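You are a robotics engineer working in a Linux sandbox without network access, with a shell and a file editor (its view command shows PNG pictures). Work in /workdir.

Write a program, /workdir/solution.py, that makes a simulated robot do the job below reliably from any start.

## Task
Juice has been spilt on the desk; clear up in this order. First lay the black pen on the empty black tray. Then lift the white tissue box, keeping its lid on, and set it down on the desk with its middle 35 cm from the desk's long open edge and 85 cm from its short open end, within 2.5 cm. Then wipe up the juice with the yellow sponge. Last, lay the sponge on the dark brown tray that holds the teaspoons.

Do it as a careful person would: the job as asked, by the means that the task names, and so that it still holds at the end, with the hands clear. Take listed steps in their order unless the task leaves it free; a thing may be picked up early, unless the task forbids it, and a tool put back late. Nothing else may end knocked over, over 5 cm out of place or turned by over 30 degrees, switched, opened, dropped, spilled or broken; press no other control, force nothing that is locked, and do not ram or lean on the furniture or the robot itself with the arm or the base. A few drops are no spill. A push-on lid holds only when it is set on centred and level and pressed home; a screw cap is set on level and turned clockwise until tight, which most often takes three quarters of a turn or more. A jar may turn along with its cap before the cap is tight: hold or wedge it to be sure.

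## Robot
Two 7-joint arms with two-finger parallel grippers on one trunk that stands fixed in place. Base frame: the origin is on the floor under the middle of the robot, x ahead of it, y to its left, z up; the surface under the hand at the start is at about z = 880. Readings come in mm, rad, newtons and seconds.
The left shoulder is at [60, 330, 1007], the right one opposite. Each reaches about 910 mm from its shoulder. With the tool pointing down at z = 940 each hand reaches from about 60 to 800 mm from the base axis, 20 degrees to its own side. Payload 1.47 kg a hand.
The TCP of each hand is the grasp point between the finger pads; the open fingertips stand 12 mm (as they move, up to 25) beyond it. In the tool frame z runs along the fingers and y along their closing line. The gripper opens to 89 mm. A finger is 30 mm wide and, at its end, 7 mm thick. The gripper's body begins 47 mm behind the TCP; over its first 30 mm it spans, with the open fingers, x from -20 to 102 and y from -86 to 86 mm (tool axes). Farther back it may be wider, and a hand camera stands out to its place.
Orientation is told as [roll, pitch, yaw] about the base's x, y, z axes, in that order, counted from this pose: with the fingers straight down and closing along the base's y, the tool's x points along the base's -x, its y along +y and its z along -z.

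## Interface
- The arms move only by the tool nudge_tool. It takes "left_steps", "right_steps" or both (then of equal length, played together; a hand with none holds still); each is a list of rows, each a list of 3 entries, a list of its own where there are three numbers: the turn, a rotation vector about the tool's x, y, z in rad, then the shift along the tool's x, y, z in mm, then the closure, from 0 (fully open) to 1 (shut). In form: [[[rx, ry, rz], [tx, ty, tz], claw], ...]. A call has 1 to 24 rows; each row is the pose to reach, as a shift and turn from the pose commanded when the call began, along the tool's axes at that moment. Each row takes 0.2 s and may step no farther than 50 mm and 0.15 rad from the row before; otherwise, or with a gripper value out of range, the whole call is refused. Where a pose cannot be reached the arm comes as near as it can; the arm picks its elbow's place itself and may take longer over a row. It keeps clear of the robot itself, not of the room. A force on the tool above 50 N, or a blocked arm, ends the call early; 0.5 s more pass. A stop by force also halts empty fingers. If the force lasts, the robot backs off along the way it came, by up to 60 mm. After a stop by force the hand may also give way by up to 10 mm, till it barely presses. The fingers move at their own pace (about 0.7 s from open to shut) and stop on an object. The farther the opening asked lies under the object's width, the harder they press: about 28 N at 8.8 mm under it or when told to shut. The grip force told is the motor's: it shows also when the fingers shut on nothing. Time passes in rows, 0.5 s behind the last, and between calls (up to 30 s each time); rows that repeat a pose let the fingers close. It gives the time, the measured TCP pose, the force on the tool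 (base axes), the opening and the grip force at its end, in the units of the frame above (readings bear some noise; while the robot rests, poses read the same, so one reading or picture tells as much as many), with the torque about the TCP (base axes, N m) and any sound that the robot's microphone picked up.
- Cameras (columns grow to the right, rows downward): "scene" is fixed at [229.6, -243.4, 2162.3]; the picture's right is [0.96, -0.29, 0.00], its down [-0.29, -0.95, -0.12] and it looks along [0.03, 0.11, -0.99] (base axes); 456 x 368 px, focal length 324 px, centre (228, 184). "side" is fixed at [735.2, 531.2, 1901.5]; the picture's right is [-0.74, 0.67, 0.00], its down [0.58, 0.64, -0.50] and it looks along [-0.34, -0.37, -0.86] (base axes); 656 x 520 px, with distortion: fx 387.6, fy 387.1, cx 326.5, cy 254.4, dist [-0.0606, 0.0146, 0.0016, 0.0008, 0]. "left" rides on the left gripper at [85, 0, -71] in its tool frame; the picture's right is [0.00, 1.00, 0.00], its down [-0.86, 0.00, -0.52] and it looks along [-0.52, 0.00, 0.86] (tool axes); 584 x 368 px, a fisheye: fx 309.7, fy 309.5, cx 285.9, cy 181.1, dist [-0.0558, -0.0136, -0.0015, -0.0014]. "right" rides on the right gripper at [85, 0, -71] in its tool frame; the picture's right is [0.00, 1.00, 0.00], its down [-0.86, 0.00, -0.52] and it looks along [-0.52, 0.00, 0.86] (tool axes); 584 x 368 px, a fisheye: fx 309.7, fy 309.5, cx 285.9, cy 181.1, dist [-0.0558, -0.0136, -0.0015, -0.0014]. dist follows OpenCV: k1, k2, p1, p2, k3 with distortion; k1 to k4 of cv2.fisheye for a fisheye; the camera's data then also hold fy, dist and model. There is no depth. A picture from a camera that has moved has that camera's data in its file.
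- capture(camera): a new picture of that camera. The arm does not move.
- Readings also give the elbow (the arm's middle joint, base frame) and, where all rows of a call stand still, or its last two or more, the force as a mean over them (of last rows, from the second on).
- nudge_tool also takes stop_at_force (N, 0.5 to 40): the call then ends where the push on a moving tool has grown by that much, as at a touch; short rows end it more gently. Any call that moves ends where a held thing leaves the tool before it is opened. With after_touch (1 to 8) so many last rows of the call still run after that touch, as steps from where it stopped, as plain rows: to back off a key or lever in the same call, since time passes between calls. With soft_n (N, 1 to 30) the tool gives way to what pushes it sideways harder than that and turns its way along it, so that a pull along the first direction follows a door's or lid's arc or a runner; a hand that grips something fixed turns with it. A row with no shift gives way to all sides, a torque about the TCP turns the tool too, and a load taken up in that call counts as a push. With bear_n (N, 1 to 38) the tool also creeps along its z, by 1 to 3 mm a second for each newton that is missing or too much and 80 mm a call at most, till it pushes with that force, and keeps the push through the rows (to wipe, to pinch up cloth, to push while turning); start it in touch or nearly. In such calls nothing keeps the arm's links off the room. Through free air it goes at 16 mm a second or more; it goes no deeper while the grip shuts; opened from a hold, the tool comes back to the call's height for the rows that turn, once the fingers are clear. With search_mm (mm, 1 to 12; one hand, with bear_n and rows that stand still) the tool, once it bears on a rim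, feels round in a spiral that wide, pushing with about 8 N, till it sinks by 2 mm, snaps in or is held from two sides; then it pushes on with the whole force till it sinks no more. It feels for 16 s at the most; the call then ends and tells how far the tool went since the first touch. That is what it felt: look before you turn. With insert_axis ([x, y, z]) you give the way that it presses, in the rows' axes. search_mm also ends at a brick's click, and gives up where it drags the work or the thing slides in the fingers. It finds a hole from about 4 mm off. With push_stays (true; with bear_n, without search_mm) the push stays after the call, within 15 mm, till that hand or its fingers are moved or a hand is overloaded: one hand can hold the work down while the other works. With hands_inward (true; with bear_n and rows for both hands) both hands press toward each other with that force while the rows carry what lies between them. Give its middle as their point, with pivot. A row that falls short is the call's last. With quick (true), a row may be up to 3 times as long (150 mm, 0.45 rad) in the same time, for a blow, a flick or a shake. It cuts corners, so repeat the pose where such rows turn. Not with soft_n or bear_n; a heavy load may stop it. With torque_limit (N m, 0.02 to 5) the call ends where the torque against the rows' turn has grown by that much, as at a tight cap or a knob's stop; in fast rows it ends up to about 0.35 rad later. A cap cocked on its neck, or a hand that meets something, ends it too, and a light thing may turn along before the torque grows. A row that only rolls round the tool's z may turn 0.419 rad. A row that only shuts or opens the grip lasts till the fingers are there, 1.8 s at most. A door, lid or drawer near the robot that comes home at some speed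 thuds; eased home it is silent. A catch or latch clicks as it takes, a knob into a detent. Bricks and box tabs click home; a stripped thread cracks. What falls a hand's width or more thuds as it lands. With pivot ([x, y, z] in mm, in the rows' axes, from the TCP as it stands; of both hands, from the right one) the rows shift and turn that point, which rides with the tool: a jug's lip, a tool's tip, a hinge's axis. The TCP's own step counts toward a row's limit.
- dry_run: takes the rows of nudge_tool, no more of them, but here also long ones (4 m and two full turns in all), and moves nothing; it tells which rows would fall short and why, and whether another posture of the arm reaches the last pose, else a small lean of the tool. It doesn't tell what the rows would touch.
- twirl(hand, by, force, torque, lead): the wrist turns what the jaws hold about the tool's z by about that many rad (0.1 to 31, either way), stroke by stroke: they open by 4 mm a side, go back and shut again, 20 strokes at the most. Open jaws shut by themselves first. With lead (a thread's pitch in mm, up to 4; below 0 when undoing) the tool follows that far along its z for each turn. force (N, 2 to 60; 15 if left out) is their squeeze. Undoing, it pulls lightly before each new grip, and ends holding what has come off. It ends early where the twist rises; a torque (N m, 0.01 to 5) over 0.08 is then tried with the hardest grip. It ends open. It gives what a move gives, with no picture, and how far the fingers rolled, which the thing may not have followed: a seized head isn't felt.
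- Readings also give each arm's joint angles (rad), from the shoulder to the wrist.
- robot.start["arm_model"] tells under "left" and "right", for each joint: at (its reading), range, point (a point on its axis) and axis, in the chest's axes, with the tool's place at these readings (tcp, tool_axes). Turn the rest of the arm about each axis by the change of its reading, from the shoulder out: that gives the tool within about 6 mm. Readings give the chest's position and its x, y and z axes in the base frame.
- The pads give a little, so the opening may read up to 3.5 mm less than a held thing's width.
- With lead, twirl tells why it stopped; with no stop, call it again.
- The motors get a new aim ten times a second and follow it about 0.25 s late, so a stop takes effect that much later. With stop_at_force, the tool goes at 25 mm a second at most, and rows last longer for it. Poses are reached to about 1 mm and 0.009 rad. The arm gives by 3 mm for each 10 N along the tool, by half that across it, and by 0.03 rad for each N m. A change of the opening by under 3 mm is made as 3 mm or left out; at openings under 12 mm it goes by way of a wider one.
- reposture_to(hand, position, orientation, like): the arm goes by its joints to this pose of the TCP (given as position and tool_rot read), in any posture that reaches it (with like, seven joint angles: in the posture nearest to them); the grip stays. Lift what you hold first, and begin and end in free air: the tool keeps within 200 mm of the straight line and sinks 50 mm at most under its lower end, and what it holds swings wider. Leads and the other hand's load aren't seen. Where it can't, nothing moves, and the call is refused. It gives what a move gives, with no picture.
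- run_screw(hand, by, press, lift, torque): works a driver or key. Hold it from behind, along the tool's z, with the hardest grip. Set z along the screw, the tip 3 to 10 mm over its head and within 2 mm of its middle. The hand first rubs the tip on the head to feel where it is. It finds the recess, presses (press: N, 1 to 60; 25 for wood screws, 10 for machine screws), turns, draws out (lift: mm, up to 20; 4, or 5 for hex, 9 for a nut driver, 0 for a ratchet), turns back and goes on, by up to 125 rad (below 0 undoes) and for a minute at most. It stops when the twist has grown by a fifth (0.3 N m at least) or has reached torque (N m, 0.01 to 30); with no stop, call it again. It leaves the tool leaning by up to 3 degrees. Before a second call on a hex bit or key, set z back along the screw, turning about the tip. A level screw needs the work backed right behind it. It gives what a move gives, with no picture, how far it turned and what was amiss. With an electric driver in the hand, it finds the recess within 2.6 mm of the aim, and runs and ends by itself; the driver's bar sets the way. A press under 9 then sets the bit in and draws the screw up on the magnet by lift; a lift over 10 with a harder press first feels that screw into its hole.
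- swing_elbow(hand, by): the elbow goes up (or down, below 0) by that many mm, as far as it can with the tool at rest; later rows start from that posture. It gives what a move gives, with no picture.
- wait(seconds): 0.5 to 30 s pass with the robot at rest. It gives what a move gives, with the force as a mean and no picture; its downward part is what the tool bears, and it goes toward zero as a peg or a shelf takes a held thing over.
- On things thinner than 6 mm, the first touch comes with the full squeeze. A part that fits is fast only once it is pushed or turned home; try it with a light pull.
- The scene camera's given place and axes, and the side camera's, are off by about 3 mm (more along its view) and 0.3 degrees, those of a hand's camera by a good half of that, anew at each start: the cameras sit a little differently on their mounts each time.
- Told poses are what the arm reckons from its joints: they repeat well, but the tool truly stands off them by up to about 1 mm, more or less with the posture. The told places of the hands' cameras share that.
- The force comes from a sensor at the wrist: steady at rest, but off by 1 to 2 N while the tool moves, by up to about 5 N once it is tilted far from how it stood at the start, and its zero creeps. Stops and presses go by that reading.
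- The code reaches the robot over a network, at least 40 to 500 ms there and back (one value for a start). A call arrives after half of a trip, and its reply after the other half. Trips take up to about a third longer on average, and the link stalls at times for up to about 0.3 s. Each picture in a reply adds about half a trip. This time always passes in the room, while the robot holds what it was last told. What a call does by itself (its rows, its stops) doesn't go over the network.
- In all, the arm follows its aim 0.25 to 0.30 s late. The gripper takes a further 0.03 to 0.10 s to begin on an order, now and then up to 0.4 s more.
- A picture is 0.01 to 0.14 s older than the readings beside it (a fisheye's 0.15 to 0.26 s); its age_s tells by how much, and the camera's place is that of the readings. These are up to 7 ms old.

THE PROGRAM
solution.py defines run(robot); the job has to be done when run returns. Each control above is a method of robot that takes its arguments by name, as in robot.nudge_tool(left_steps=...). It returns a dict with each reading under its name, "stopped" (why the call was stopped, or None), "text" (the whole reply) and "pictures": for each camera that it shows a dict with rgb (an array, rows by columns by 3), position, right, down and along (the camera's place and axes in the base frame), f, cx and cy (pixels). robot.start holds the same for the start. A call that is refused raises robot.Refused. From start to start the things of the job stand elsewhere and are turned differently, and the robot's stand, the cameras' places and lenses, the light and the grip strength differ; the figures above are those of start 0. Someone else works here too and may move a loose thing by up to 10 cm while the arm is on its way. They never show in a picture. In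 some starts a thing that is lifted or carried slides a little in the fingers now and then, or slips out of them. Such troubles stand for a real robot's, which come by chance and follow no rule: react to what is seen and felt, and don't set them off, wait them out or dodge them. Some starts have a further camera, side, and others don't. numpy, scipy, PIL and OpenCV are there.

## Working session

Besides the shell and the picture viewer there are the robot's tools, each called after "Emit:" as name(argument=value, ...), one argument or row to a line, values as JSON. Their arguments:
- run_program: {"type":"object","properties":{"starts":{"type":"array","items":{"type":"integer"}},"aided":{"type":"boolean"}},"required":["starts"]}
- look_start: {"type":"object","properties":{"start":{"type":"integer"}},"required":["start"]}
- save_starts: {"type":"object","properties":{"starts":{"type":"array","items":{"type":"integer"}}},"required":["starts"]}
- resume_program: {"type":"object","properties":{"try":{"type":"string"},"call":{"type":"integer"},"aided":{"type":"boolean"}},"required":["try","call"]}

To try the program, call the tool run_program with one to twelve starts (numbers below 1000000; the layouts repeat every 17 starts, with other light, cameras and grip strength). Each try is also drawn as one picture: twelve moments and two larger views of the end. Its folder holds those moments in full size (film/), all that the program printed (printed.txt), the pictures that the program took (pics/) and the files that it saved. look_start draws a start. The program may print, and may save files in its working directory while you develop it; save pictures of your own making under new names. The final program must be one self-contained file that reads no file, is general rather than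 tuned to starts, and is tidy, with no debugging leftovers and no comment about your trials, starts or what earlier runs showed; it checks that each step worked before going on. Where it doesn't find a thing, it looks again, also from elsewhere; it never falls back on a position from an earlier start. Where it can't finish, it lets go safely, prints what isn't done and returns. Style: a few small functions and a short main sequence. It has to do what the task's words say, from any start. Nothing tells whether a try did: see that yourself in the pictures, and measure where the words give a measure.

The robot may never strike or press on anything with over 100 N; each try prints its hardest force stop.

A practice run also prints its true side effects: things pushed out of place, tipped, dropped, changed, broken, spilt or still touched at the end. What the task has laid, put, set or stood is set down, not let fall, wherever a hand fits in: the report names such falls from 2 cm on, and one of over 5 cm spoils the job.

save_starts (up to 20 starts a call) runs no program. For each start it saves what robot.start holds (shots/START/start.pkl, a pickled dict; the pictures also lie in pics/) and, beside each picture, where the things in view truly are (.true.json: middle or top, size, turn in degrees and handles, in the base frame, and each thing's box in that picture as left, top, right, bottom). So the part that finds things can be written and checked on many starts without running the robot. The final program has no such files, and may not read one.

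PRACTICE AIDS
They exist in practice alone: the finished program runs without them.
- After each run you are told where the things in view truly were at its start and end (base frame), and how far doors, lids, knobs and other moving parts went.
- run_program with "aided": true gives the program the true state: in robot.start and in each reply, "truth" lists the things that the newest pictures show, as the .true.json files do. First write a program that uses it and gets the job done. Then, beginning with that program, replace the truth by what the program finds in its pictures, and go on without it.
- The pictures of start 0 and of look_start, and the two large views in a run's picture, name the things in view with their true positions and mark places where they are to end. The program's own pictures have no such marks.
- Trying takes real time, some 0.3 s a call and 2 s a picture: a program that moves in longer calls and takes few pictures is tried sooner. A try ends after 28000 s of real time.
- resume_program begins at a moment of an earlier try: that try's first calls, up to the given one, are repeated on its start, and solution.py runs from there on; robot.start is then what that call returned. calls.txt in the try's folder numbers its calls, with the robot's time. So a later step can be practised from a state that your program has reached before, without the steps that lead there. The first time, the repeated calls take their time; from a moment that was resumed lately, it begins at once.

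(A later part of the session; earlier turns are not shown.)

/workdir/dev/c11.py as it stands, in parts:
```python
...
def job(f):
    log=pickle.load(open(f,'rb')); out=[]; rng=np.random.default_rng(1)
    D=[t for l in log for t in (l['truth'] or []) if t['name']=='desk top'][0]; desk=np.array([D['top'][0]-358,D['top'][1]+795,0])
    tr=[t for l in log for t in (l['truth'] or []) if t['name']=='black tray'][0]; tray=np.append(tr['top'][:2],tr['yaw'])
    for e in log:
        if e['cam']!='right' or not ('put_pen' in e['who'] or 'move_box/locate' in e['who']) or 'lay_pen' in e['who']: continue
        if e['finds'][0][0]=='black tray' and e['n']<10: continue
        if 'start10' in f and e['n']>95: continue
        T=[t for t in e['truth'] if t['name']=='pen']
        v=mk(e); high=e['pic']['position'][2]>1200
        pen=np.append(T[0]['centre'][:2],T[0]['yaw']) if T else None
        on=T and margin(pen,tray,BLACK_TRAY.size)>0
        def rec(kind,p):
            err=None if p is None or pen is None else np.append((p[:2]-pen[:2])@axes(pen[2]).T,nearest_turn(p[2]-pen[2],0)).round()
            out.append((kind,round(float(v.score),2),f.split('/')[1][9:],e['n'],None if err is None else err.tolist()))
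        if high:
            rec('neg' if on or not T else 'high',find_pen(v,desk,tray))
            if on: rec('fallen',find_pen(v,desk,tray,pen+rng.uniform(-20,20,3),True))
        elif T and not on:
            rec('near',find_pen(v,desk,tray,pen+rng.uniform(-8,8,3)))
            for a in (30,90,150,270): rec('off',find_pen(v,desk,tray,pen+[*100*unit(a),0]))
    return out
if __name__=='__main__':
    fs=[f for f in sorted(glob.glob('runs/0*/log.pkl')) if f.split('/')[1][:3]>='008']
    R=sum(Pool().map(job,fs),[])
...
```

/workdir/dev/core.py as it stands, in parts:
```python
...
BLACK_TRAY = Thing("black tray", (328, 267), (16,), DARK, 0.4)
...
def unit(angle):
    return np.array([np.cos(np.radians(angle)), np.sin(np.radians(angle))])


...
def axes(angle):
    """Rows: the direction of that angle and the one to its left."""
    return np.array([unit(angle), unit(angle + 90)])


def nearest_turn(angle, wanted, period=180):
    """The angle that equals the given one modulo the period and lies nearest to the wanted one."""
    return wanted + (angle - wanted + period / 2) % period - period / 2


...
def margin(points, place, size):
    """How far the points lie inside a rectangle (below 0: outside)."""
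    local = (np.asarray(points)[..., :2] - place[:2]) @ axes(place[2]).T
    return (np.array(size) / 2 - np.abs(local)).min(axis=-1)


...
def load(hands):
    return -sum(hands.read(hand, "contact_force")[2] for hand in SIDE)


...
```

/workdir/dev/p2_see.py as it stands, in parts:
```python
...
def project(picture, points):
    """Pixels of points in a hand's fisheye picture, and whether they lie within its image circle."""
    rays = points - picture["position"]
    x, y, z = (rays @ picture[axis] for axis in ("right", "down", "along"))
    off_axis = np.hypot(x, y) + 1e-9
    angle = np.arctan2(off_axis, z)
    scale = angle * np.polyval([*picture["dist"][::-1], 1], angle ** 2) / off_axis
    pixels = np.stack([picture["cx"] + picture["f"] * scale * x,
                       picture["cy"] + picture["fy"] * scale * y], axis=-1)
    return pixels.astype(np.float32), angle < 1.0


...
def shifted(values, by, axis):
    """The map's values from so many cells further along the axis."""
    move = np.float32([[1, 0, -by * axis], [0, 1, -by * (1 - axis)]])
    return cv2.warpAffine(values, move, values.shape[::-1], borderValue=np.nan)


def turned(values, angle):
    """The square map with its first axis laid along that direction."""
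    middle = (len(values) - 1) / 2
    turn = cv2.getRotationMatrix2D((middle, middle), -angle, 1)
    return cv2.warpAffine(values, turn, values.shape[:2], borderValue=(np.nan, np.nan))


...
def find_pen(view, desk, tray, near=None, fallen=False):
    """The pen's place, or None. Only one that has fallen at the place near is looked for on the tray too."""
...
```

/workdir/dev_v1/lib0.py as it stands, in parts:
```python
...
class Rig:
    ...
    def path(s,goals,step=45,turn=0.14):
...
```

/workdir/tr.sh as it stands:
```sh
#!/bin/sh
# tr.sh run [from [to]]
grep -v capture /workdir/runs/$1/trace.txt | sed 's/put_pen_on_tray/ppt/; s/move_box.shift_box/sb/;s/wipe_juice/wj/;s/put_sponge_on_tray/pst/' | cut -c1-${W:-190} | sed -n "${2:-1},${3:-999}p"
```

Emit:
run_program(
  starts=[10,11,12,13,14,18],
  aided=true,
)

```text
start 10: the program ran to its end; ended at 189 s after 89 calls; force stops 0; side effects: none; picture: runs/011_start10/film.png
truly, at the start (base frame, mm): pen middle [349.0, -252.0, 885.0], turned 1.0 degrees; black tray top [420.0, -510.0, 884.0], turned 61.0 degrees; tissue box middle [410.0, -50.0, 907.0], turned 180.0 degrees; desk top top [591.0, -128.0, 880.0], turned 180.0 degrees; sponge middle [400.0, 250.0, 895.0]; brown tray top [715.0, 190.0, 884.0], turned 180.0 degrees; tissue box lid middle [410.0, -50.0, 935.0], turned 180.0 degrees; tissue middle [410.0, -50.0, 930.0], its own corners [[505.0, -4.0, 930.0], [315.0, -4.0, 930.0], [315.0, -96.0, 930.0], [505.0, -96.0, 930.0]], 100% lying open; serving tray middle [420.0, -510.0, 889.0], turned 61.0 degrees
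truly, at the end (base frame, mm): pen middle [427.0, -513.0, 889.0], turned -2.0 degrees; black tray top [420.0, -510.0, 884.0], turned 61.0 degrees; tissue box middle [591.0, -179.0, 907.0], turned 179.0 degrees; desk top top [591.0, -128.0, 880.0], turned 180.0 degrees; sponge middle [623.0, 136.0, 899.0]; brown tray top [715.0, 190.0, 884.0], turned 180.0 degrees; kettle lid middle [681.0, 514.0, 1095.0], turned to -0.0 degrees (shut 0.0, open 82.0); tissue box lid middle [591.0, -179.0, 935.0], turned 179.0 degrees; tissue middle [591.0, -180.0, 930.0], its own corners [[686.0, -135.0, 930.0], [496.0, -133.0, 930.0], [495.0, -225.0, 930.0], [685.0, -227.0, 930.0]], 100% lying open; kettle switch middle [584.0, 462.0, 918.0], turned to 0.0 degrees (shut 0.0, open 14.0); serving tray middle [420.0, -510.0, 889.0], turned 61.0 degrees; kettle middle [680.0, 486.0, 994.0], turned -90.0 degrees
truly, parts that move: kettle lid turns from 0 (shut) to 82 (open) degrees: -0 at the start, -0 to -0 on the way, -0 at the end; kettle switch turns from 0 (shut) to 14 (open) degrees: 0 at the start, 0 to 0 on the way, 0 at the end; volume down key slides from 0 (shut) to 1 (open) mm: -0 at the start, -0 to -0 on the way, -0 at the end; ok key slides from 0 (shut) to 1 (open) mm: -0 at the start, -0 to -0 on the way, -0 at the end; spray bottle trigger turns from 0 (shut) to 20 (open) degrees: -0 at the start, -0 to -0 on the way, -0 at the end

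start 11: the program ran to its end; ended at 180 s after 88 calls; force stops 0; side effects: none; picture: runs/011_start11/film.png
truly, at the start (base frame, mm): pen middle [361.0, -279.0, 885.0], turned 176.0 degrees; black tray top [477.0, -492.0, 884.0], turned 19.0 degrees; tissue box middle [410.0, 50.0, 907.0], turned 180.0 degrees; desk top top [591.0, -28.0, 880.0], turned 180.0 degrees; sponge middle [400.0, 350.0, 895.0]; brown tray top [715.0, 290.0, 884.0], turned 180.0 degrees; tissue box lid middle [410.0, 50.0, 935.0], turned 180.0 degrees; tissue middle [410.0, 50.0, 930.0], its own corners [[505.0, 96.0, 930.0], [315.0, 96.0, 930.0], [315.0, 4.0, 930.0], [505.0, 4.0, 930.0]], 100% lying open; teaspoon middle [703.0, 290.0, 891.0], turned -90.0 degrees; serving tray middle [477.0, -492.0, 889.0], turned 19.0 degrees
truly, at the end (base frame, mm): pen middle [468.0, -493.0, 889.0], turned 177.0 degrees; black tray top [477.0, -492.0, 884.0], turned 19.0 degrees; tissue box middle [586.0, -84.0, 907.0], turned 178.0 degrees; desk top top [591.0, -28.0, 880.0], turned 180.0 degrees; sponge middle [620.0, 226.0, 899.0]; brown tray top [715.0, 290.0, 884.0], turned 180.0 degrees; serving tray middle [477.0, -492.0, 889.0], turned 19.0 degrees; tissue box lid middle [586.0, -84.0, 935.0], turned 178.0 degrees; tissue middle [585.0, -85.0, 930.0], its own corners [[681.0, -42.0, 930.0], [491.0, -36.0, 930.0], [489.0, -128.0, 930.0], [679.0, -134.0, 930.0]], 100% lying open; kettle lid middle [681.0, 614.0, 1095.0], turned to -0.0 degrees (shut 0.0, open 82.0); kettle switch middle [584.0, 562.0, 918.0], turned to 0.0 degrees (shut 0.0, open 14.0)
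truly, parts that move: kettle lid turns from 0 (shut) to 82 (open) degrees: -0 at the start, -0 to -0 on the way, -0 at the end; kettle switch turns from 0 (shut) to 14 (open) degrees: 0 at the start, 0 to 0 on the way, 0 at the end; socket switch turns from -7 (shut) to 7 (open) degrees: -7 at the start, -7 to -7 on the way, -7 at the end; volume down key slides from 0 (shut) to 1 (open) mm: -0 at the start, -0 to -0 on the way, -0 at the end; channel down key slides from 0 (shut) to 1 (open) mm: -0 at the start, -0 to -0 on the way, -0 at the end; ok key slides from 0 (shut) to 1 (open) mm: -0 at the start, -0 to -0 on the way, -0 at the end; spray bottle trigger turns from 0 (shut) to 20 (open) degrees: -0 at the start, -0 to -0 on the way, -0 at the end

start 12: the program ran to its end; ended at 199 s after 103 calls; force stops 0; side effects: none; picture: runs/011_start12/film.png
truly, at the start (base frame, mm): pen middle [317.0, -234.0, 885.0], turned 68.0 degrees; black tray top [489.0, -466.0, 884.0], turned 175.0 degrees; tissue box middle [410.0, -50.0, 907.0], turned 180.0 degrees; desk top top [591.0, -128.0, 880.0], turned 180.0 degrees; sponge middle [400.0, 250.0, 895.0]; brown tray top [715.0, 190.0, 884.0], turned 180.0 degrees; tissue box lid middle [410.0, -50.0, 935.0], turned 180.0 degrees; tissue middle [410.0, -50.0, 930.0], its own corners [[505.0, -4.0, 930.0], [315.0, -4.0, 930.0], [315.0, -96.0, 930.0], [505.0, -96.0, 930.0]], 100% lying open; serving tray middle [489.0, -466.0, 889.0], turned 175.0 degrees; teaspoon middle [703.0, 190.0, 891.0], turned -90.0 degrees; tea tray middle [715.0, 190.0, 889.0], turned 180.0 degrees; teaspoon middle [735.0, 190.0, 891.0], turned -90.0 degrees
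truly, at the end (base frame, mm): pen middle [462.0, -508.0, 889.0], turned 54.0 degrees; black tray top [489.0, -466.0, 884.0], turned 175.0 degrees; tissue box middle [588.0, -186.0, 907.0], turned 180.0 degrees; desk top top [591.0, -128.0, 880.0], turned 180.0 degrees; sponge middle [621.0, 139.0, 899.0]; brown tray top [715.0, 190.0, 884.0], turned 180.0 degrees; kettle lid middle [681.0, 514.0, 1095.0], turned to -0.0 degrees (shut 0.0, open 82.0); tissue box lid middle [588.0, -186.0, 935.0], turned 180.0 degrees; tissue middle [588.0, -187.0, 930.0], its own corners [[683.0, -141.0, 930.0], [493.0, -141.0, 930.0], [493.0, -233.0, 930.0], [683.0, -233.0, 930.0]], 100% lying open; kettle switch middle [584.0, 462.0, 918.0], turned to 0.0 degrees (shut 0.0, open 14.0); serving tray middle [489.0, -466.0, 889.0], turned 175.0 degrees; kettle middle [680.0, 486.0, 994.0], turned -90.0 degrees
truly, parts that move: kettle lid turns from 0 (shut) to 82 (open) degrees: -0 at the start, -0 to -0 on the way, -0 at the end; kettle switch turns from 0 (shut) to 14 (open) degrees: 0 at the start, 0 to 0 on the way, 0 at the end; spray bottle trigger turns from 0 (shut) to 20 (open) degrees: -0 at the start, -0 to -0 on the way, -0 at the end

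start 13: the program ran to its end; ended at 190 s after 82 calls; force stops 0; side effects: none; picture: runs/011_start13/film.png
truly, at the start (base frame, mm): pen middle [256.0, -52.0, 885.0], turned -92.0 degrees; black tray top [366.0, -409.0, 884.0], turned -132.0 degrees; tissue box middle [360.0, 100.0, 907.0], turned 180.0 degrees; desk top top [541.0, 22.0, 880.0], turned 180.0 degrees; sponge middle [350.0, 400.0, 895.0]; brown tray top [665.0, 340.0, 884.0], turned 180.0 degrees; tissue box lid middle [360.0, 100.0, 935.0], turned 180.0 degrees; tissue middle [360.0, 100.0, 930.0], its own corners [[455.0, 146.0, 930.0], [265.0, 146.0, 930.0], [265.0, 54.0, 930.0], [455.0, 54.0, 930.0]], 100% lying open; teaspoon middle [653.0, 340.0, 891.0], turned -90.0 degrees; tea tray middle [665.0, 340.0, 889.0], turned 180.0 degrees; teaspoon middle [685.0, 340.0, 891.0], turned -90.0 degrees; kettle switch middle [534.0, 612.0, 918.0], turned to 0.0 degrees (shut 0.0, open 14.0); tea stick middle [751.0, 405.0, 950.0], turned 180.0 degrees
truly, at the end (base frame, mm): pen middle [367.0, -412.0, 889.0], turned -93.0 degrees; black tray top [366.0, -409.0, 884.0], turned -132.0 degrees; tissue box middle [533.0, -37.0, 907.0], turned 179.0 degrees; desk top top [541.0, 22.0, 880.0], turned 180.0 degrees; sponge middle [570.0, 273.0, 899.0]; brown tray top [665.0, 340.0, 884.0], turned 180.0 degrees; serving tray middle [366.0, -409.0, 889.0], turned -132.0 degrees; lid middle [750.0, -320.0, 1090.0], turned 180.0 degrees; tissue box lid middle [533.0, -37.0, 935.0], turned 179.0 degrees; tissue middle [533.0, -38.0, 930.0], its own corners [[628.0, 7.0, 930.0], [438.0, 9.0, 930.0], [437.0, -83.0, 930.0], [627.0, -85.0, 930.0]], 100% lying open; kettle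 lid middle [631.0, 664.0, 1095.0], turned to -0.0 degrees (shut 0.0, open 82.0)
truly, parts that move: kettle switch turns from 0 (shut) to 14 (open) degrees: 0 at the start, 0 to 0 on the way, 0 at the end; kettle lid turns from 0 (shut) to 82 (open) degrees: -0 at the start, -0 to -0 on the way, -0 at the end; socket switch turns from -7 (shut) to 7 (open) degrees: -7 at the start, -7 to -7 on the way, -7 at the end; spray bottle trigger turns from 0 (shut) to 20 (open) degrees: -0 at the start, -0 to -0 on the way, -0 at the end

start 14: the program ran to its end; ended at 192 s after 82 calls; force stops 0; side effects: none; picture: runs/011_start14/film.png
truly, at the start (base frame, mm): pen middle [261.0, -136.0, 885.0], turned 127.0 degrees; black tray top [351.0, -514.0, 884.0], turned -127.0 degrees; tissue box middle [360.0, 50.0, 907.0], turned 180.0 degrees; desk top top [541.0, -28.0, 880.0], turned 180.0 degrees; sponge middle [350.0, 350.0, 895.0]; brown tray top [665.0, 290.0, 884.0], turned 180.0 degrees; tissue box lid middle [360.0, 50.0, 935.0], turned 180.0 degrees; tissue middle [360.0, 50.0, 930.0], its own corners [[455.0, 96.0, 930.0], [265.0, 96.0, 930.0], [265.0, 4.0, 930.0], [455.0, 4.0, 930.0]], 100% lying open; serving tray middle [351.0, -514.0, 889.0], turned -127.0 degrees; teaspoon middle [653.0, 290.0, 891.0], turned -90.0 degrees; lid middle [750.0, -370.0, 1090.0], turned 180.0 degrees
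truly, at the end (base frame, mm): pen middle [353.0, -511.0, 888.0], turned 126.0 degrees; black tray top [351.0, -514.0, 884.0], turned -127.0 degrees; tissue box middle [534.0, -87.0, 907.0], turned -180.0 degrees; desk top top [541.0, -28.0, 880.0], turned 180.0 degrees; sponge middle [571.0, 236.0, 899.0]; brown tray top [665.0, 290.0, 884.0], turned 180.0 degrees; kettle lid middle [631.0, 614.0, 1095.0], turned to -0.0 degrees (shut 0.0, open 82.0); tissue box lid middle [534.0, -87.0, 935.0], turned -180.0 degrees; tissue middle [533.0, -87.0, 930.0], its own corners [[628.0, -41.0, 930.0], [438.0, -41.0, 930.0], [438.0, -133.0, 930.0], [628.0, -133.0, 930.0]], 100% lying open; lid middle [750.0, -370.0, 1090.0], turned 180.0 degrees; serving tray middle [351.0, -514.0, 889.0], turned -127.0 degrees; kettle switch middle [534.0, 562.0, 918.0], turned to 0.0 degrees (shut 0.0, open 14.0)
truly, parts that move: kettle lid turns from 0 (shut) to 82 (open) degrees: -0 at the start, -0 to -0 on the way, -0 at the end; kettle switch turns from 0 (shut) to 14 (open) degrees: 0 at the start, 0 to 0 on the way, 0 at the end; ok key slides from 0 (shut) to 1 (open) mm: -0 at the start, -0 to -0 on the way, -0 at the end; socket switch turns from -7 (shut) to 7 (open) degrees: -7 at the start, -7 to -7 on the way, -7 at the end; spray bottle trigger turns from 0 (shut) to 20 (open) degrees: -0 at the start, -0 to -0 on the way, -0 at the end

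start 18: the program ran to its end; ended at 166 s after 82 calls; force stops 0; side effects: none; picture: runs/011_start18/film.png
truly, at the start (base frame, mm): pen middle [351.0, -161.0, 885.0], turned 83.0 degrees; black tray top [466.0, -502.0, 884.0], turned 27.0 degrees; tissue box middle [410.0, 0.0, 907.0], turned 180.0 degrees; desk top top [591.0, -78.0, 880.0], turned 180.0 degrees; sponge middle [400.0, 300.0, 895.0]; brown tray top [715.0, 240.0, 884.0], turned 180.0 degrees; tissue box lid middle [410.0, 0.0, 935.0], turned 180.0 degrees; tissue middle [410.0, 0.0, 930.0], its own corners [[505.0, 46.0, 930.0], [315.0, 46.0, 930.0], [315.0, -46.0, 930.0], [505.0, -46.0, 930.0]], 100% lying open; teaspoon middle [703.0, 240.0, 891.0], turned -90.0 degrees; tea tray middle [715.0, 240.0, 889.0], turned 180.0 degrees
truly, at the end (base frame, mm): pen middle [467.0, -502.0, 889.0], turned 80.0 degrees; black tray top [466.0, -502.0, 884.0], turned 27.0 degrees; tissue box middle [584.0, -126.0, 907.0], turned 177.0 degrees; desk top top [591.0, -78.0, 880.0], turned 180.0 degrees; sponge middle [621.0, 192.0, 899.0]; brown tray top [715.0, 240.0, 884.0], turned 180.0 degrees; kettle lid middle [681.0, 564.0, 1095.0], turned to -0.0 degrees (shut 0.0, open 82.0); tissue box lid middle [584.0, -126.0, 935.0], turned 177.0 degrees; tissue middle [583.0, -127.0, 930.0], its own corners [[680.0, -86.0, 930.0], [490.0, -77.0, 930.0], [486.0, -168.0, 930.0], [676.0, -177.0, 930.0]], 100% lying open; serving tray middle [466.0, -502.0, 889.0], turned 27.0 degrees; kettle switch middle [584.0, 512.0, 918.0], turned to 0.0 degrees (shut 0.0, open 14.0)
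truly, parts that move: kettle lid turns from 0 (shut) to 82 (open) degrees: -0 at the start, -0 to -0 on the way, -0 at the end; kettle switch turns from 0 (shut) to 14 (open) degrees: 0 at the start, 0 to 0 on the way, 0 at the end; socket switch turns from -7 (shut) to 7 (open) degrees: -7 at the start, -7 to -7 on the way, -7 at the end; spray bottle trigger turns from 0 (shut) to 20 (open) degrees: -0 at the start, -0 to -0 on the way, -0 at the end
```

```bash
cd /workdir && W=200 ./tr.sh 011_start12 1 50; for s in 10 11 13 14 18; do grep -E 'desk \[|find_corner' runs/011_start$s/trace.txt | tr '\n' ' '; echo; done
```

```text
1 t2.7 stand_clear/go_high L [369.1, 340.2, 1245.7] 25,15 F[0.0, -0.2, 0.1] w88.8/0.0 e1303 R [369.8, -299.6, 1245.0] -15,15 F[-0.1, 0.1, 0.0] w88.8/0.2 e1297 
       find_edge [231.4, 339.3, 0.0] score 407.1 
       find_corner [231.4, 663.3, 0.0] score 1.28 
3 t7.4 measure_desk/measure_desk/go_high L [291.2, 543.5, 1245.0] 90,15 F[-0.3, -0.3, 0.1] w88.8/0.1 e1293 R [342.0, -186.3, 1245.2] -10,15 F[0.0, 0.1, 0.0] w88.8/0.1 e1302 
       find_edge [232.7, 542.0, 0.0] score 248.81 
       find_corner [232.7, 664.0, 0.0] score 1.52 
       find_edge [230.9, -185.6, 0.0] score 751.08 
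       desk [232.71, 664.0, -0.13] goal [580.9, -186.8]
6 t10.5 ppt/go_high R [369.7, -300.2, 1245.4] -15,15 F[-0.1, -0.2, 0.0] w88.8/0.1 e1298 
       find [488.4, -469.9, 175.0] score 0.99 black tray true [489.0, -466.0, 884.0] 175.0
       find_pen [315.8, -239.4, 69.0] score 0.98  true [317.0, -234.0, 885.0] 68.0
9 t17.8 ppt/pick_pen R [316.6, -238.2, 1039.8] -111,0 F[-0.3, -0.1, -0.1] w40.0/0.1 e1259 
       find_pen [314.7, -236.8, 69.0] score 0.89 near true [317.0, -234.0, 885.0] 68.0
11 t19.5 ppt/pick_pen R [314.5, -237.2, 970.2] -111,0 F[0.1, 0.3, -0.1] w40.0/0.1 e1259 
       find_pen [314.7, -236.8, 69.0] score 0.87 near true [317.0, -234.0, 885.0] 68.0
13 t20.8 ppt/pick_pen R [314.3, -237.1, 970.1] -111,0 F[-0.2, 0.2, 0.0] w40.0/0.1 e1259 
14 t25.6 ppt/pick_pen/feel_down R [315.0, -237.0, 904.4] -111,0 F[-0.5, 0.2, 0.9] w40.0/0.1 e1271 stopped in row 21 (right hand): touch
15 t26.6 ppt/pick_pen R [314.8, -236.9, 906.1] -111,0 F[0.0, 0.2, -0.2] w40.0/0.0 e1270 
16 t28.1 ppt/pick_pen/grip R [314.5, -236.5, 905.9] -111,0 F[0.1, 0.1, -0.3] w0.0/19.7 e1269 
17 t29.4 ppt/let_go/grip R [314.4, -236.6, 905.9] -111,0 F[0.0, 0.2, -0.1] w34.8/0.2 e1269 
18 t31.7 ppt/let_go R [314.5, -236.5, 1030.5] -111,0 F[-0.1, 0.1, -0.2] w34.8/0.0 e1259 
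19 t36.5 ppt/go_high R [371.6, -300.3, 1244.3] -15,15 F[-0.2, 0.3, -0.2] w88.8/0.0 e1298 
       find [488.0, -469.7, 175.0] score 0.99 black tray true [489.0, -466.0, 884.0] 175.0
       find_pen [395.4, -254.7, 57.0] score 0.67  true [397.0, -252.0, 885.0] 56.0
22 t43.9 ppt/pick_pen R [394.8, -254.9, 1040.0] -123,0 F[0.1, -0.2, 0.0] w40.0/0.0 e1289 
       find_pen [407.2, -238.5, 54.0] score 0.85 near true [397.0, -252.0, 885.0] 56.0
24 t45.3 ppt/pick_pen R [407.5, -238.1, 1039.7] -126,0 F[0.0, 0.0, -0.1] w40.0/0.1 e1295 
       find_pen [398.4, -251.9, 57.0] score 0.86 near true [397.0, -252.0, 885.0] 56.0
26 t46.6 ppt/pick_pen R [398.2, -252.1, 1039.7] -123,0 F[-0.1, 0.1, -0.2] w40.0/0.1 e1290 
       find_pen [398.4, -251.9, 57.0] score 0.94 near true [397.0, -252.0, 885.0] 56.0
28 t48.3 ppt/pick_pen R [398.6, -252.2, 969.8] -123,0 F[0.0, 0.1, -0.1] w40.0/0.0 e1293 
       find_pen [405.0, -241.8, 57.0] score 0.92 near true [397.0, -252.0, 885.0] 56.0
30 t49.6 ppt/pick_pen R [404.4, -241.1, 970.3] -123,0 F[-0.1, 0.2, 0.0] w40.0/0.1 e1296 
       find_pen [413.7, -228.4, 57.0] score 0.79 near true [397.0, -252.0, 885.0] 56.0
32 t50.9 ppt/pick_pen R [413.8, -229.4, 970.6] -123,0 F[0.1, 0.1, 0.0] w40.0/0.2 e1299 
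       find_pen [424.3, -213.9, 54.0] score 0.85 near true [397.0, -252.0, 885.0] 56.0
34 t52.4 ppt/pick_pen R [424.8, -213.8, 969.9] -126,0 F[0.0, 0.3, -0.1] w40.0/0.1 e1301 
35 t57.3 ppt/pick_pen/feel_down R [424.8, -213.9, 904.0] -126,0 F[-0.3, 0.1, 0.8] w40.5/0.7 e1303 stopped in row 21 (right hand): touch
36 t58.3 ppt/pick_pen R [425.0, -213.8, 906.3] -126,0 F[0.0, 0.0, 0.1] w40.0/0.0 e1303 
37 t59.8 ppt/pick_pen/grip R [425.1, -213.9, 906.3] -126,0 F[0.0, 0.2, 0.0] w9.2/24.0 e1304 
38 t61.7 ppt/lay_pen R [425.3, -213.6, 948.9] -126,0 F[0.0, 0.1, -0.6] w9.2/23.8 e1303 
39 t65.6 ppt/lay_pen R [488.2, -469.7, 950.4] -126,0 F[0.0, 0.1, -0.4] w9.2/24.1 e1302 
40 t69.1 ppt/lay_pen/feel_down R [488.3, -468.9, 909.6] -126,0 F[0.1, 0.1, 0.3] w9.2/24.5 e1300 stopped in row 14 (right hand): touch
41 t70.0 ppt/lay_pen R [488.5, -469.1, 911.9] -126,0 F[0.0, 0.3, -0.2] w9.2/23.9 e1300 
42 t71.0 ppt/let_go/grip R [488.4, -469.1, 911.8] -126,0 F[0.2, 0.3, 0.0] w35.1/0.0 e1300 
43 t73.3 ppt/let_go R [488.1, -468.8, 1030.0] -126,0 F[0.0, 0.2, -0.4] w35.1/0.1 e1303 
44 t78.6 ppt/go_high R [369.9, -300.3, 1245.6] -15,15 F[0.1, 0.1, -0.1] w88.8/0.0 e1302 
       find [487.8, -469.5, 175.0] score 0.99 black tray true [489.0, -466.0, 884.0] 175.0
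46 t81.6 move_box/go_high R [329.7, -110.2, 1245.0] -10,15 F[0.1, 0.0, -0.1] w88.8/0.0 e1304 
       find [407.8, -53.8, 0.0] score 0.94 tissue box true [410.0, -50.0, 907.0] 180.0
       find_corner [234.1, 668.4, 0.0] score 1.28         find_corner [234.3, 670.9, -0.5] score 1.49         desk [234.29, 670.88, 0.03] goal [584.8, -178.9] 
       find_corner [230.4, 765.0, 0.0] score 1.32         find_corner [232.2, 765.2, 0.0] score 1.65         desk [232.23, 765.16, -0.01] goal [582.1, -84.9] 
       find_corner [184.0, 809.5, 0.0] score 1.26         find_corner [183.9, 814.5, 0.0] score 1.58         desk [183.95, 814.54, -0.09] goal [532.7, -36.0] 
       find_corner [183.8, 760.8, 0.0] score 1.32         find_corner [183.9, 765.9, 0.0] score 1.61         desk [183.88, 765.93, -0.15] goal [531.6, -85.0] 
       find_corner [238.8, 723.7, -0.5] score 1.27         find_corner [235.0, 726.3, -0.5] score 1.52         desk [235.03, 726.3, -0.32] goal [580.3, -125.6] 
```

```bash
cd /workdir && for s in 10 11 12 13 14 18; do grep -E 'press_box' runs/011_start$s/trace.txt | sed -E 's/move_box.shift_box.carry_box.press_box//; s/w8[0-9.]+\/[0-9.]+//g' | sed -n '1p;2p;5p' | cut -c1-200; done; W=220 ./tr.sh 011_start10 | grep -E 'sb|tissue' | grep -v press_box
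```

```text
42 t82.1  L [410.2, 25.7, 906.4] 89,45 F[-0.9, 21.9, 1.5]  e1303 T[-0.12, -0.07, -0.37] R [408.3, -120.2, 907.1] -91,45 F[-0.2, -22.4, 0.5]  e1303 T[0.06, 0.0, 0.22] 
43 t84.8  L [409.6, 25.3, 944.3] 90,45 F[-0.1, 22.2, -1.9]  e1305 T[-0.04, 0.02, -0.39] R [408.1, -120.4, 946.8] -91,45 F[0.6, -21.9, -1.4]  e1300 T[0.05, 0.07, 0.26] 
46 t92.1  L [589.8, -106.3, 944.8] 90,45 F[-1.5, 20.9, -1.7]  e1234 T[0.0, 0.2, -0.49] R [586.9, -251.9, 947.1] -91,45 F[2.3, -20.7, -1.0] w90.0/1.2 e1268 T[0.0, -0.07, 0.19] 
42 t79.1  L [415.2, 124.5, 907.5] 89,45 F[1.6, 23.0, -0.8]  e1303 T[-0.05, -0.08, -0.25] R [410.6, -20.7, 907.1] -92,45 F[-1.5, -20.5, 5.2]  e1303 T[-0.2, 0.13, 0.55] 
43 t81.7  L [414.9, 124.1, 947.3] 89,45 F[1.2, 22.0, -0.4]  e1303 T[-0.06, 0.06, -0.27] R [410.1, -21.0, 943.5] -92,45 F[0.0, -20.6, -1.0]  e1304 T[-0.3, 0.12, 0.47] 
46 t88.7  L [588.6, -12.8, 945.7] 89,45 F[-0.6, 22.2, -0.3] w90.5/1.8 e1254 T[-0.08, 0.05, -0.41] R [584.5, -156.8, 945.4] -92,44 F[1.3, -20.6, -0.1]  e1278 T[-0.35, 0.11, 0.37] 
57 t99.2  L [407.2, 24.3, 906.5] 91,45 F[-1.8, 22.4, 1.4]  e1303 T[-0.06, -0.05, -0.42] R [408.4, -120.7, 906.6] -90,45 F[0.2, -22.2, -1.5]  e1303 T[-0.01, -0.07, 0.33] 
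58 t101.8  L [407.3, 24.8, 944.8] 92,44 F[-1.2, 21.6, -1.9]  e1305 T[-0.02, 0.07, -0.31] R [408.8, -119.9, 946.8] -90,45 F[0.4, -21.6, -1.1]  e1301 T[0.03, -0.09, 0.24] 
61 t109.0  L [584.7, -115.0, 945.3] 91,44 F[-2.9, 21.1, -0.1]  e1234 T[-0.03, 0.02, -0.48] R [583.8, -258.8, 947.2] -91,44 F[2.2, -20.8, -0.1] w90.5/1.9 e1269 T[0.02, -0.03, 0.13] 
36 t77.3  L [363.4, 172.8, 906.9] 90,45 F[1.8, 21.4, -1.3]  e1280 T[0.12, 0.16, -0.46] R [362.1, 27.9, 906.8] -91,45 F[-2.0, -22.1, 5.2]  e1304 T[-0.04, -0.01, 0.42] 
37 t80.1  L [363.9, 172.5, 948.2] 90,45 F[1.8, 21.1, -0.2]  e1273 T[0.07, 0.09, -0.39] R [362.2, 27.7, 941.9] -91,45 F[-0.6, -22.0, -2.0]  e1303 T[-0.15, 0.05, 0.17] 
40 t87.8  L [537.3, 35.2, 944.8] 90,44 F[3.3, 20.9, -2.3]  e1280 T[0.1, 0.28, -0.54] R [535.2, -109.5, 946.9] -91,45 F[-1.8, -22.2, -0.3]  e1291 T[-0.1, -0.11, 0.51] 
36 t76.4  L [359.2, 124.1, 907.1] 91,45 F[-0.8, 22.1, 0.1]  e1293 T[-0.09, -0.06, -0.16] R [361.0, -22.4, 906.7] -90,45 F[-2.1, -22.4, 3.9]  e1303 T[0.1, -0.09, 0.1] 
37 t79.1  L [359.0, 124.3, 946.3] 91,45 F[-0.6, 22.5, -0.9]  e1285 T[-0.05, -0.07, -0.25] R [360.0, -22.1, 943.9] -90,44 F[-0.4, -22.6, -1.7]  e1298 T[-0.01, 0.03, 0.12] 
40 t87.3  L [534.4, -12.3, 943.4] 91,45 F[-0.3, 21.2, -2.2]  e1277 T[-0.05, 0.03, -0.4] R [534.8, -159.0, 946.5] -90,45 F[-0.4, -21.2, -0.4]  e1290 T[0.02, -0.05, 0.23] 
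36 t66.7  L [412.2, 76.6, 906.5] 89,45 F[0.9, 20.3, -0.6]  e1304 T[-0.1, -0.04, -0.38] R [406.1, -69.1, 906.0] -92,45 F[-2.0, -22.8, 2.3]  e1303 T[0.35, 0.06, 0.39] 
37 t69.2  L [411.7, 76.7, 945.4] 89,45 F[0.9, 21.7, -1.5]  e1304 T[-0.09, 0.08, -0.39] R [406.1, -69.0, 944.6] -92,45 F[-1.7, -24.1, -2.0]  e1302 T[0.3, -0.09, 0.42] 
40 t76.2  L [586.6, -53.0, 945.0] 89,44 F[0.3, 20.5, -1.6]  e1248 T[-0.03, 0.06, -0.49] R [578.8, -198.0, 946.4] -92,45 F[-0.8, -23.0, 0.1] w90.1/2.2 e1276 T[0.25, -0.05, 0.34] 
       find [411.0, -53.3, 0.0] score 0.94 tissue box true [410.0, -50.0, 907.0] 180.0
33 t68.5 sb L [411.5, 40.1, 1030.3] 90,45 F[0.1, 0.0, -0.1] w88.7/0.0 e1302 R [412.5, -146.5, 1029.8] -90,45 F[0.0, 0.1, -0.1] w88.7/0.1 e1292 
       find [406.5, -53.3, 0.0] score 0.92 tissue box true [410.0, -50.0, 907.0] 180.0
       find [412.5, -47.8, 0.0] score 0.93 tissue box true [410.0, -50.0, 907.0] 180.0
36 t71.1 sb L [409.6, 41.6, 974.9] 90,45 F[0.0, -0.1, -0.3] w88.7/0.0 e1304 R [409.6, -143.1, 975.1] -90,45 F[-0.5, -0.1, -0.3] w88.7/0.0 e1296 
       find [405.5, -46.1, 0.0] score 0.89 tissue box true [410.0, -50.0, 907.0] 180.0
       find [406.6, -49.0, -1.0] score 0.87 tissue box true [410.0, -50.0, 907.0] 180.0
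39 t73.3 sb L [406.2, 45.5, 975.2] 89,45 F[0.2, -0.1, -0.1] w88.7/0.1 e1303 R [405.4, -140.9, 975.4] -90,45 F[0.1, 0.5, -0.2] w88.7/0.1 e1295 
40 t77.9 sb L [407.4, 45.8, 906.8] 89,45 F[0.3, -0.1, -0.1] w88.7/0.0 e1303 R [405.5, -140.6, 906.7] -91,45 F[-0.1, 0.2, -0.2] w88.7/0.1 e1302 
41 t79.7 sb/carry_box L [406.7, 25.9, 907.1] 89,45 F[0.2, 0.0, -0.2] w88.7/0.1 e1303 R [404.9, -121.6, 907.0] -91,45 F[0.4, 0.0, -0.2] w88.7/0.0 e1303 
48 t96.6 sb L [586.6, -105.2, 906.4] 89,45 F[0.2, 8.1, -1.2] w89.3/1.1 e1224 R [584.9, -251.5, 906.3] -91,45 F[0.7, -7.6, 0.0] w89.6/1.6 e1256 
49 t98.7 sb L [588.9, -93.1, 909.3] 88,45 F[0.3, -0.2, 0.0] w88.7/0.0 e1227 R [586.8, -266.5, 905.9] -91,45 F[0.2, 0.3, -0.3] w88.7/0.1 e1253 
50 t100.9 sb L [592.0, -76.5, 1029.5] 89,45 F[0.2, -0.1, -0.2] w88.7/0.0 e1253 R [586.5, -281.9, 1030.1] -92,45 F[0.3, 0.6, -0.2] w88.7/0.1 e1278 
       find [595.4, -181.2, 0.0] score 0.92 tissue box true [591.0, -179.0, 907.0] 179.0
       find [588.0, -176.7, 179.0] score 0.91 tissue box true [591.0, -179.0, 907.0] 179.0
```

```bash
cd /workdir && cat > dev/c13.py <<'EOF'
import sys,pickle,cv2,numpy as np
sys.path.insert(0,'dev'); import core; from core import *; from c2 import mk
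ims=[]
r=sys.argv[1]; log=pickle.load(open(f'runs/{r}/log.pkl','rb'))
bp=core.best_place; keep={}
def spy(maps,points,angles,rate):
    s,p=bp(maps,points,angles,rate); keep['m']=turned(maps,p[2]); keep['s']=rate(keep['m']); return s,p
core.best_place=spy
for n in map(int,sys.argv[2].split(',')):
    e=[e for e in log if e['n']==n][0]; v=mk(e); f=[f for f in e['finds'] if f[0]=='pen'][0]
    p=find_pen(v,*f[1],**f[2]); print(n,p,v.score)
    im=np.clip(e['pic']['rgb'][...,::-1]*1.3,0,255).astype(np.uint8).copy()
    if p is not None:
        px,_=project(e['pic'],np.array([[*q,887] for q in p[:2]+np.outer([-70,70],unit(p[2]))]))
        for q in px: cv2.circle(im,tuple(q.astype(int)),4,(0,0,255),1)
    m=np.nanmax(keep['m'],axis=2); g=np.nan_to_num(255-(m-np.nanmin(m))*110).clip(0,255).astype(np.uint8); g=cv2.cvtColor(g,cv2.COLOR_GRAY2BGR); g[np.isnan(m)]=(90,40,0)
    s=cv2.cvtColor((np.nan_to_num(keep['s'])*200+50).clip(0,255).astype(np.uint8),cv2.COLOR_GRAY2BGR)
    ims.append(np.hstack([im,cv2.resize(g,(368,368)),cv2.resize(s,(368,368))]))
cv2.imwrite('pics/c13.png',np.vstack(ims))
EOF
python3 dev/c13.py 011_start12 21,29,33 2>/dev/null
```

```text
21 [ 395.40725755 -254.66784433   57.        ] 0.6671763
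29 [ 404.98440646 -241.84218671   57.        ] 0.92057604
33 [ 424.27876556 -213.86115172   54.        ] 0.8450815
```

View /workdir/pics/c13.png

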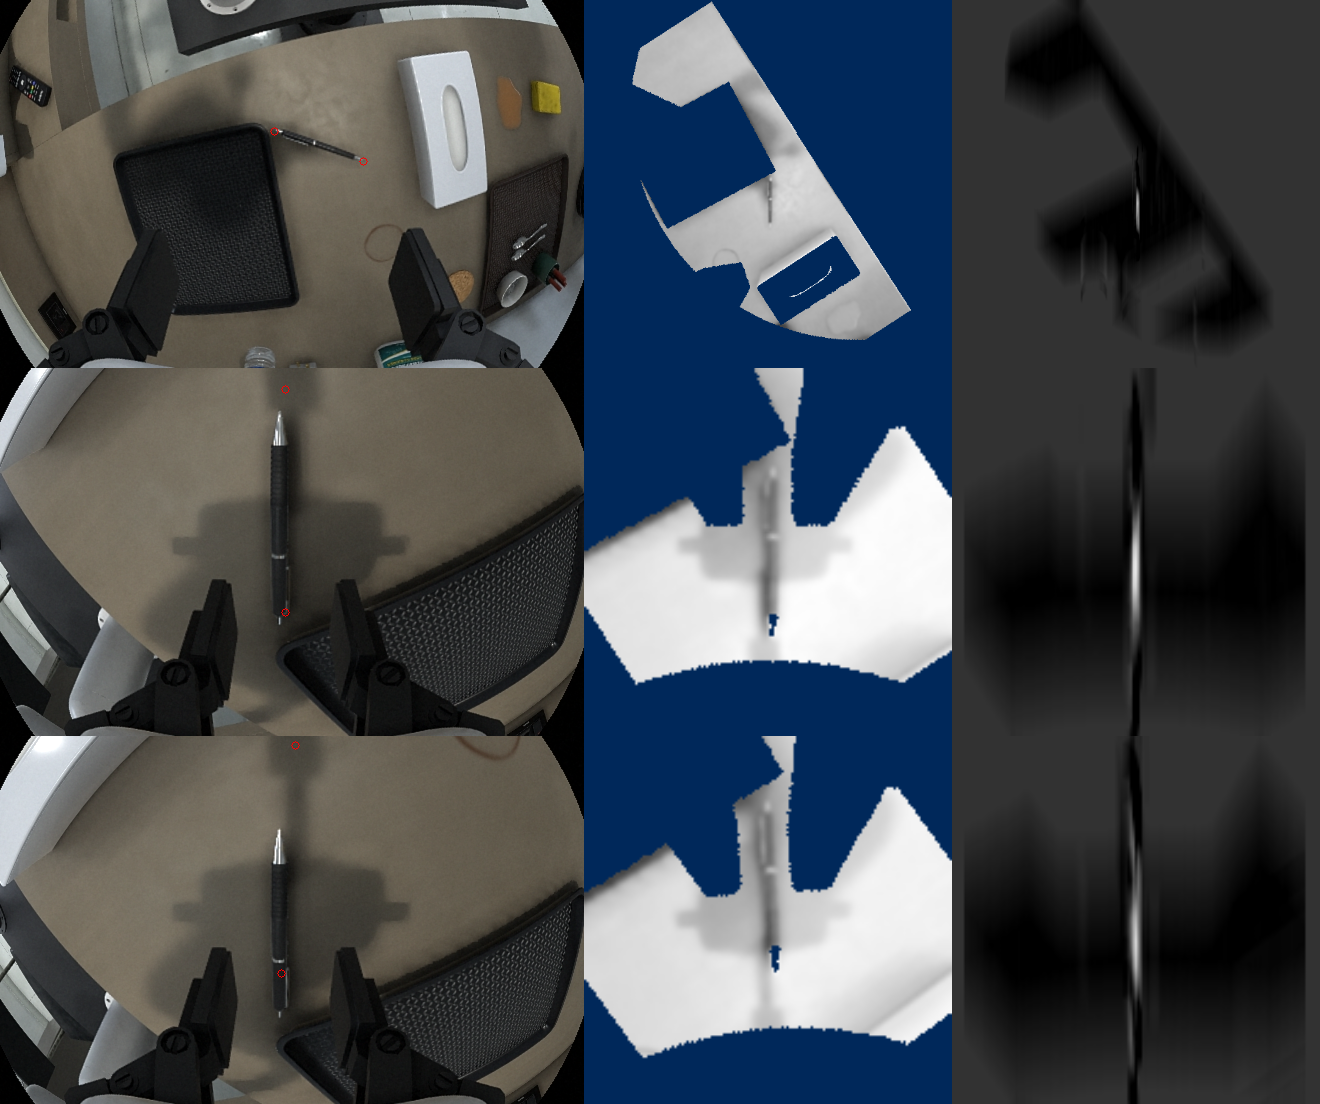

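```bash
cd /workdir && cat > dev/c14.py <<'EOF'
import sys,pickle,cv2,numpy as np,glob,time
sys.path.insert(0,'dev'); import core; from core import *; from c2 import mk
from multiprocessing import Pool
cv2.setNumThreads(1)
def mkrate(f):
    def rate_pen(maps):
        desk, tray = cv2.split(maps)
        left, right = shifted(desk, 5, 1), shifted(desk, -5, 1)
        unlike = (np.abs(left - right) - 0.3).clip(0)
        bar = np.nan_to_num(f(desk - np.maximum(left, right) - unlike)).clip(-0.25)
        score, stub = cv2.blur(bar, (1, 55),borderType=cv2.BORDER_CONSTANT), cv2.blur(bar.clip(0), (1, 15))
        for end in (-1, 1):
            score += np.nan_to_num(- shifted(stub, 45 * end, 0)) / 2
        return score
    return rate_pen
V={'old':lambda d:np.tanh((d-0.05)/0.2),
   'a':lambda d:np.tanh((d-0.05)/0.35),
   'b':lambda d:np.tanh((d-0.1)/0.3),
   'c':lambda d:np.tanh((d-0.05)/0.5)*1.3}
def job(f):
    log=pickle.load(open(f,'rb')); out=[]; rng=np.random.default_rng(1)
    D=[t for l in log for t in (l['truth'] or []) if t['name']=='desk top'][0]; desk=np.array([D['top'][0]-358,D['top'][1]+795,0])
    tr=[t for l in log for t in (l['truth'] or []) if t['name']=='black tray'][0]; tray=np.append(tr['top'][:2],tr['yaw'])
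    negs=0
    for e in log:
        if e['cam']!='right' or not ('put_pen' in e['who'] or 'move_box/locate' in e['who']) or 'lay_pen' in e['who']: continue
        if e['finds'][0][0]=='black tray' and e['n']<10: continue
        if '010_start10' in f and e['n']>95: continue
        T=[t for t in e['truth'] if t['name']=='pen']
        v=mk(e); high=e['pic']['position'][2]>1200
        pen=np.append(T[0]['centre'][:2],T[0]['yaw']) if T else None
        on=T and margin(pen,tray,BLACK_TRAY.size)>0
        if high and (on or not T):
            negs+=1
            if negs>1: continue
        off=rng.uniform(-8,8,3)
        for k,fn in V.items():
            core.rate_pen=mkrate(fn)
            def rec(kind,p):
                err=None if p is None or pen is None else np.append((p[:2]-pen[:2])@axes(pen[2]).T,nearest_turn(p[2]-pen[2],0)).round()
                out.append((k,kind,round(float(v.score),2),f.split('/')[1][1:].replace('_start','/'),e['n'],None if err is None else err.tolist()))
            if high: rec('neg' if on or not T else 'high',find_pen(v,desk,tray))
            elif T and not on: rec('near',find_pen(v,desk,tray,pen+off))
    return out
if __name__=='__main__':
    fs=[f for f in sorted(glob.glob('runs/0*/log.pkl')) if f.split('/')[1][:3]>='008']
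    R=sum(Pool().map(job,fs),[])
    for k in V:
        print('==',k)
        for w in ('high','near','neg'):
            Q=sorted([r[2:] for r in R if r[:2]==(k,w)],key=lambda r:r[0],reverse='neg' in w)
            print(w,len(Q),[q[:3] for q in Q[:5]])
            if 'neg' not in w: E=np.abs([r[3] for r in Q if r[3]]); print('   maxerr',E.max(0),E.mean(0).round(1),np.sort(E[:,0])[-5:])
EOF
time python3 dev/c14.py
```

```text
== old
high 33 [(0.66, '11/12', 20), (0.67, '11/12', 21), (0.71, '08/0', 4), (0.73, '09/3', 4), (0.8, '09/1', 16)]
   maxerr [8. 7. 4.] [4.2 3.  1.1] [7. 7. 8. 8. 8.]
near 63 [(0.61, '11/10', 15), (0.62, '10/10', 13), (0.69, '10/9', 11), (0.71, '11/10', 17), (0.72, '09/6', 8)]
   maxerr [47.  8.  5.] [5.7 2.4 1.2] [12. 15. 15. 28. 47.]
neg 23 [(0.43, '09/5', 22), (0.4, '11/11', 28), (0.37, '09/7', 21), (0.37, '10/13', 38), (0.37, '10/14', 25)]
== a
high 33 [(0.56, '08/0', 4), (0.57, '11/12', 20), (0.57, '11/12', 21), (0.63, '09/3', 4), (0.69, '09/1', 16)]
   maxerr [8. 7. 2.] [4.4 2.6 1.1] [7. 7. 8. 8. 8.]
near 63 [(0.52, '10/10', 13), (0.53, '11/10', 15), (0.54, '10/9', 11), (0.6, '10/9', 13), (0.6, '11/10', 17)]
   maxerr [47.  8.  5.] [6.2 2.3 1.1] [14. 15. 21. 28. 47.]
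neg 23 [(0.26, '09/5', 22), (0.24, '11/11', 28), (0.22, '09/7', 21), (0.22, '10/13', 38), (0.22, '10/14', 25)]
== b
high 33 [(0.54, '11/12', 20), (0.55, '11/12', 21), (0.56, '08/0', 4), (0.6, '09/3', 4), (0.69, '09/1', 16)]
   maxerr [8. 7. 2.] [4.5 2.8 1.1] [7. 7. 8. 8. 8.]
near 63 [(0.5, '10/10', 13), (0.5, '10/9', 11), (0.5, '11/10', 15), (0.57, '10/9', 13), (0.58, '10/10', 11)]
   maxerr [47.  8.  5.] [6.1 2.3 1.1] [15. 16. 21. 28. 47.]
neg 23 [(0.14, '09/5', 22), (0.12, '09/2', 22), (0.12, '10/13', 38), (0.12, '11/11', 28), (0.11, '10/11', 27)]
== c
high 33 [(0.58, '08/0', 4), (0.62, '11/12', 20), (0.63, '11/12', 21), (0.69, '09/3', 4), (0.75, '09/1', 16)]
   maxerr [8. 7. 2.] [4.4 2.6 1.1] [7. 7. 8. 8. 8.]
near 63 [(0.56, '10/10', 13), (0.56, '10/9', 11), (0.58, '11/10', 15), (0.61, '10/9', 13), (0.65, '09/3', 19)]
   maxerr [47.  8.  6.] [6.1 2.3 1.4] [14. 15. 21. 28. 47.]
neg 23 [(0.24, '09/5', 22), (0.22, '11/11', 28), (0.21, '10/13', 38), (0.2, '09/3', 33), (0.2, '09/4', 23)]
real	2m32.783s
user	3m39.409s
sys	0m3.755s
```

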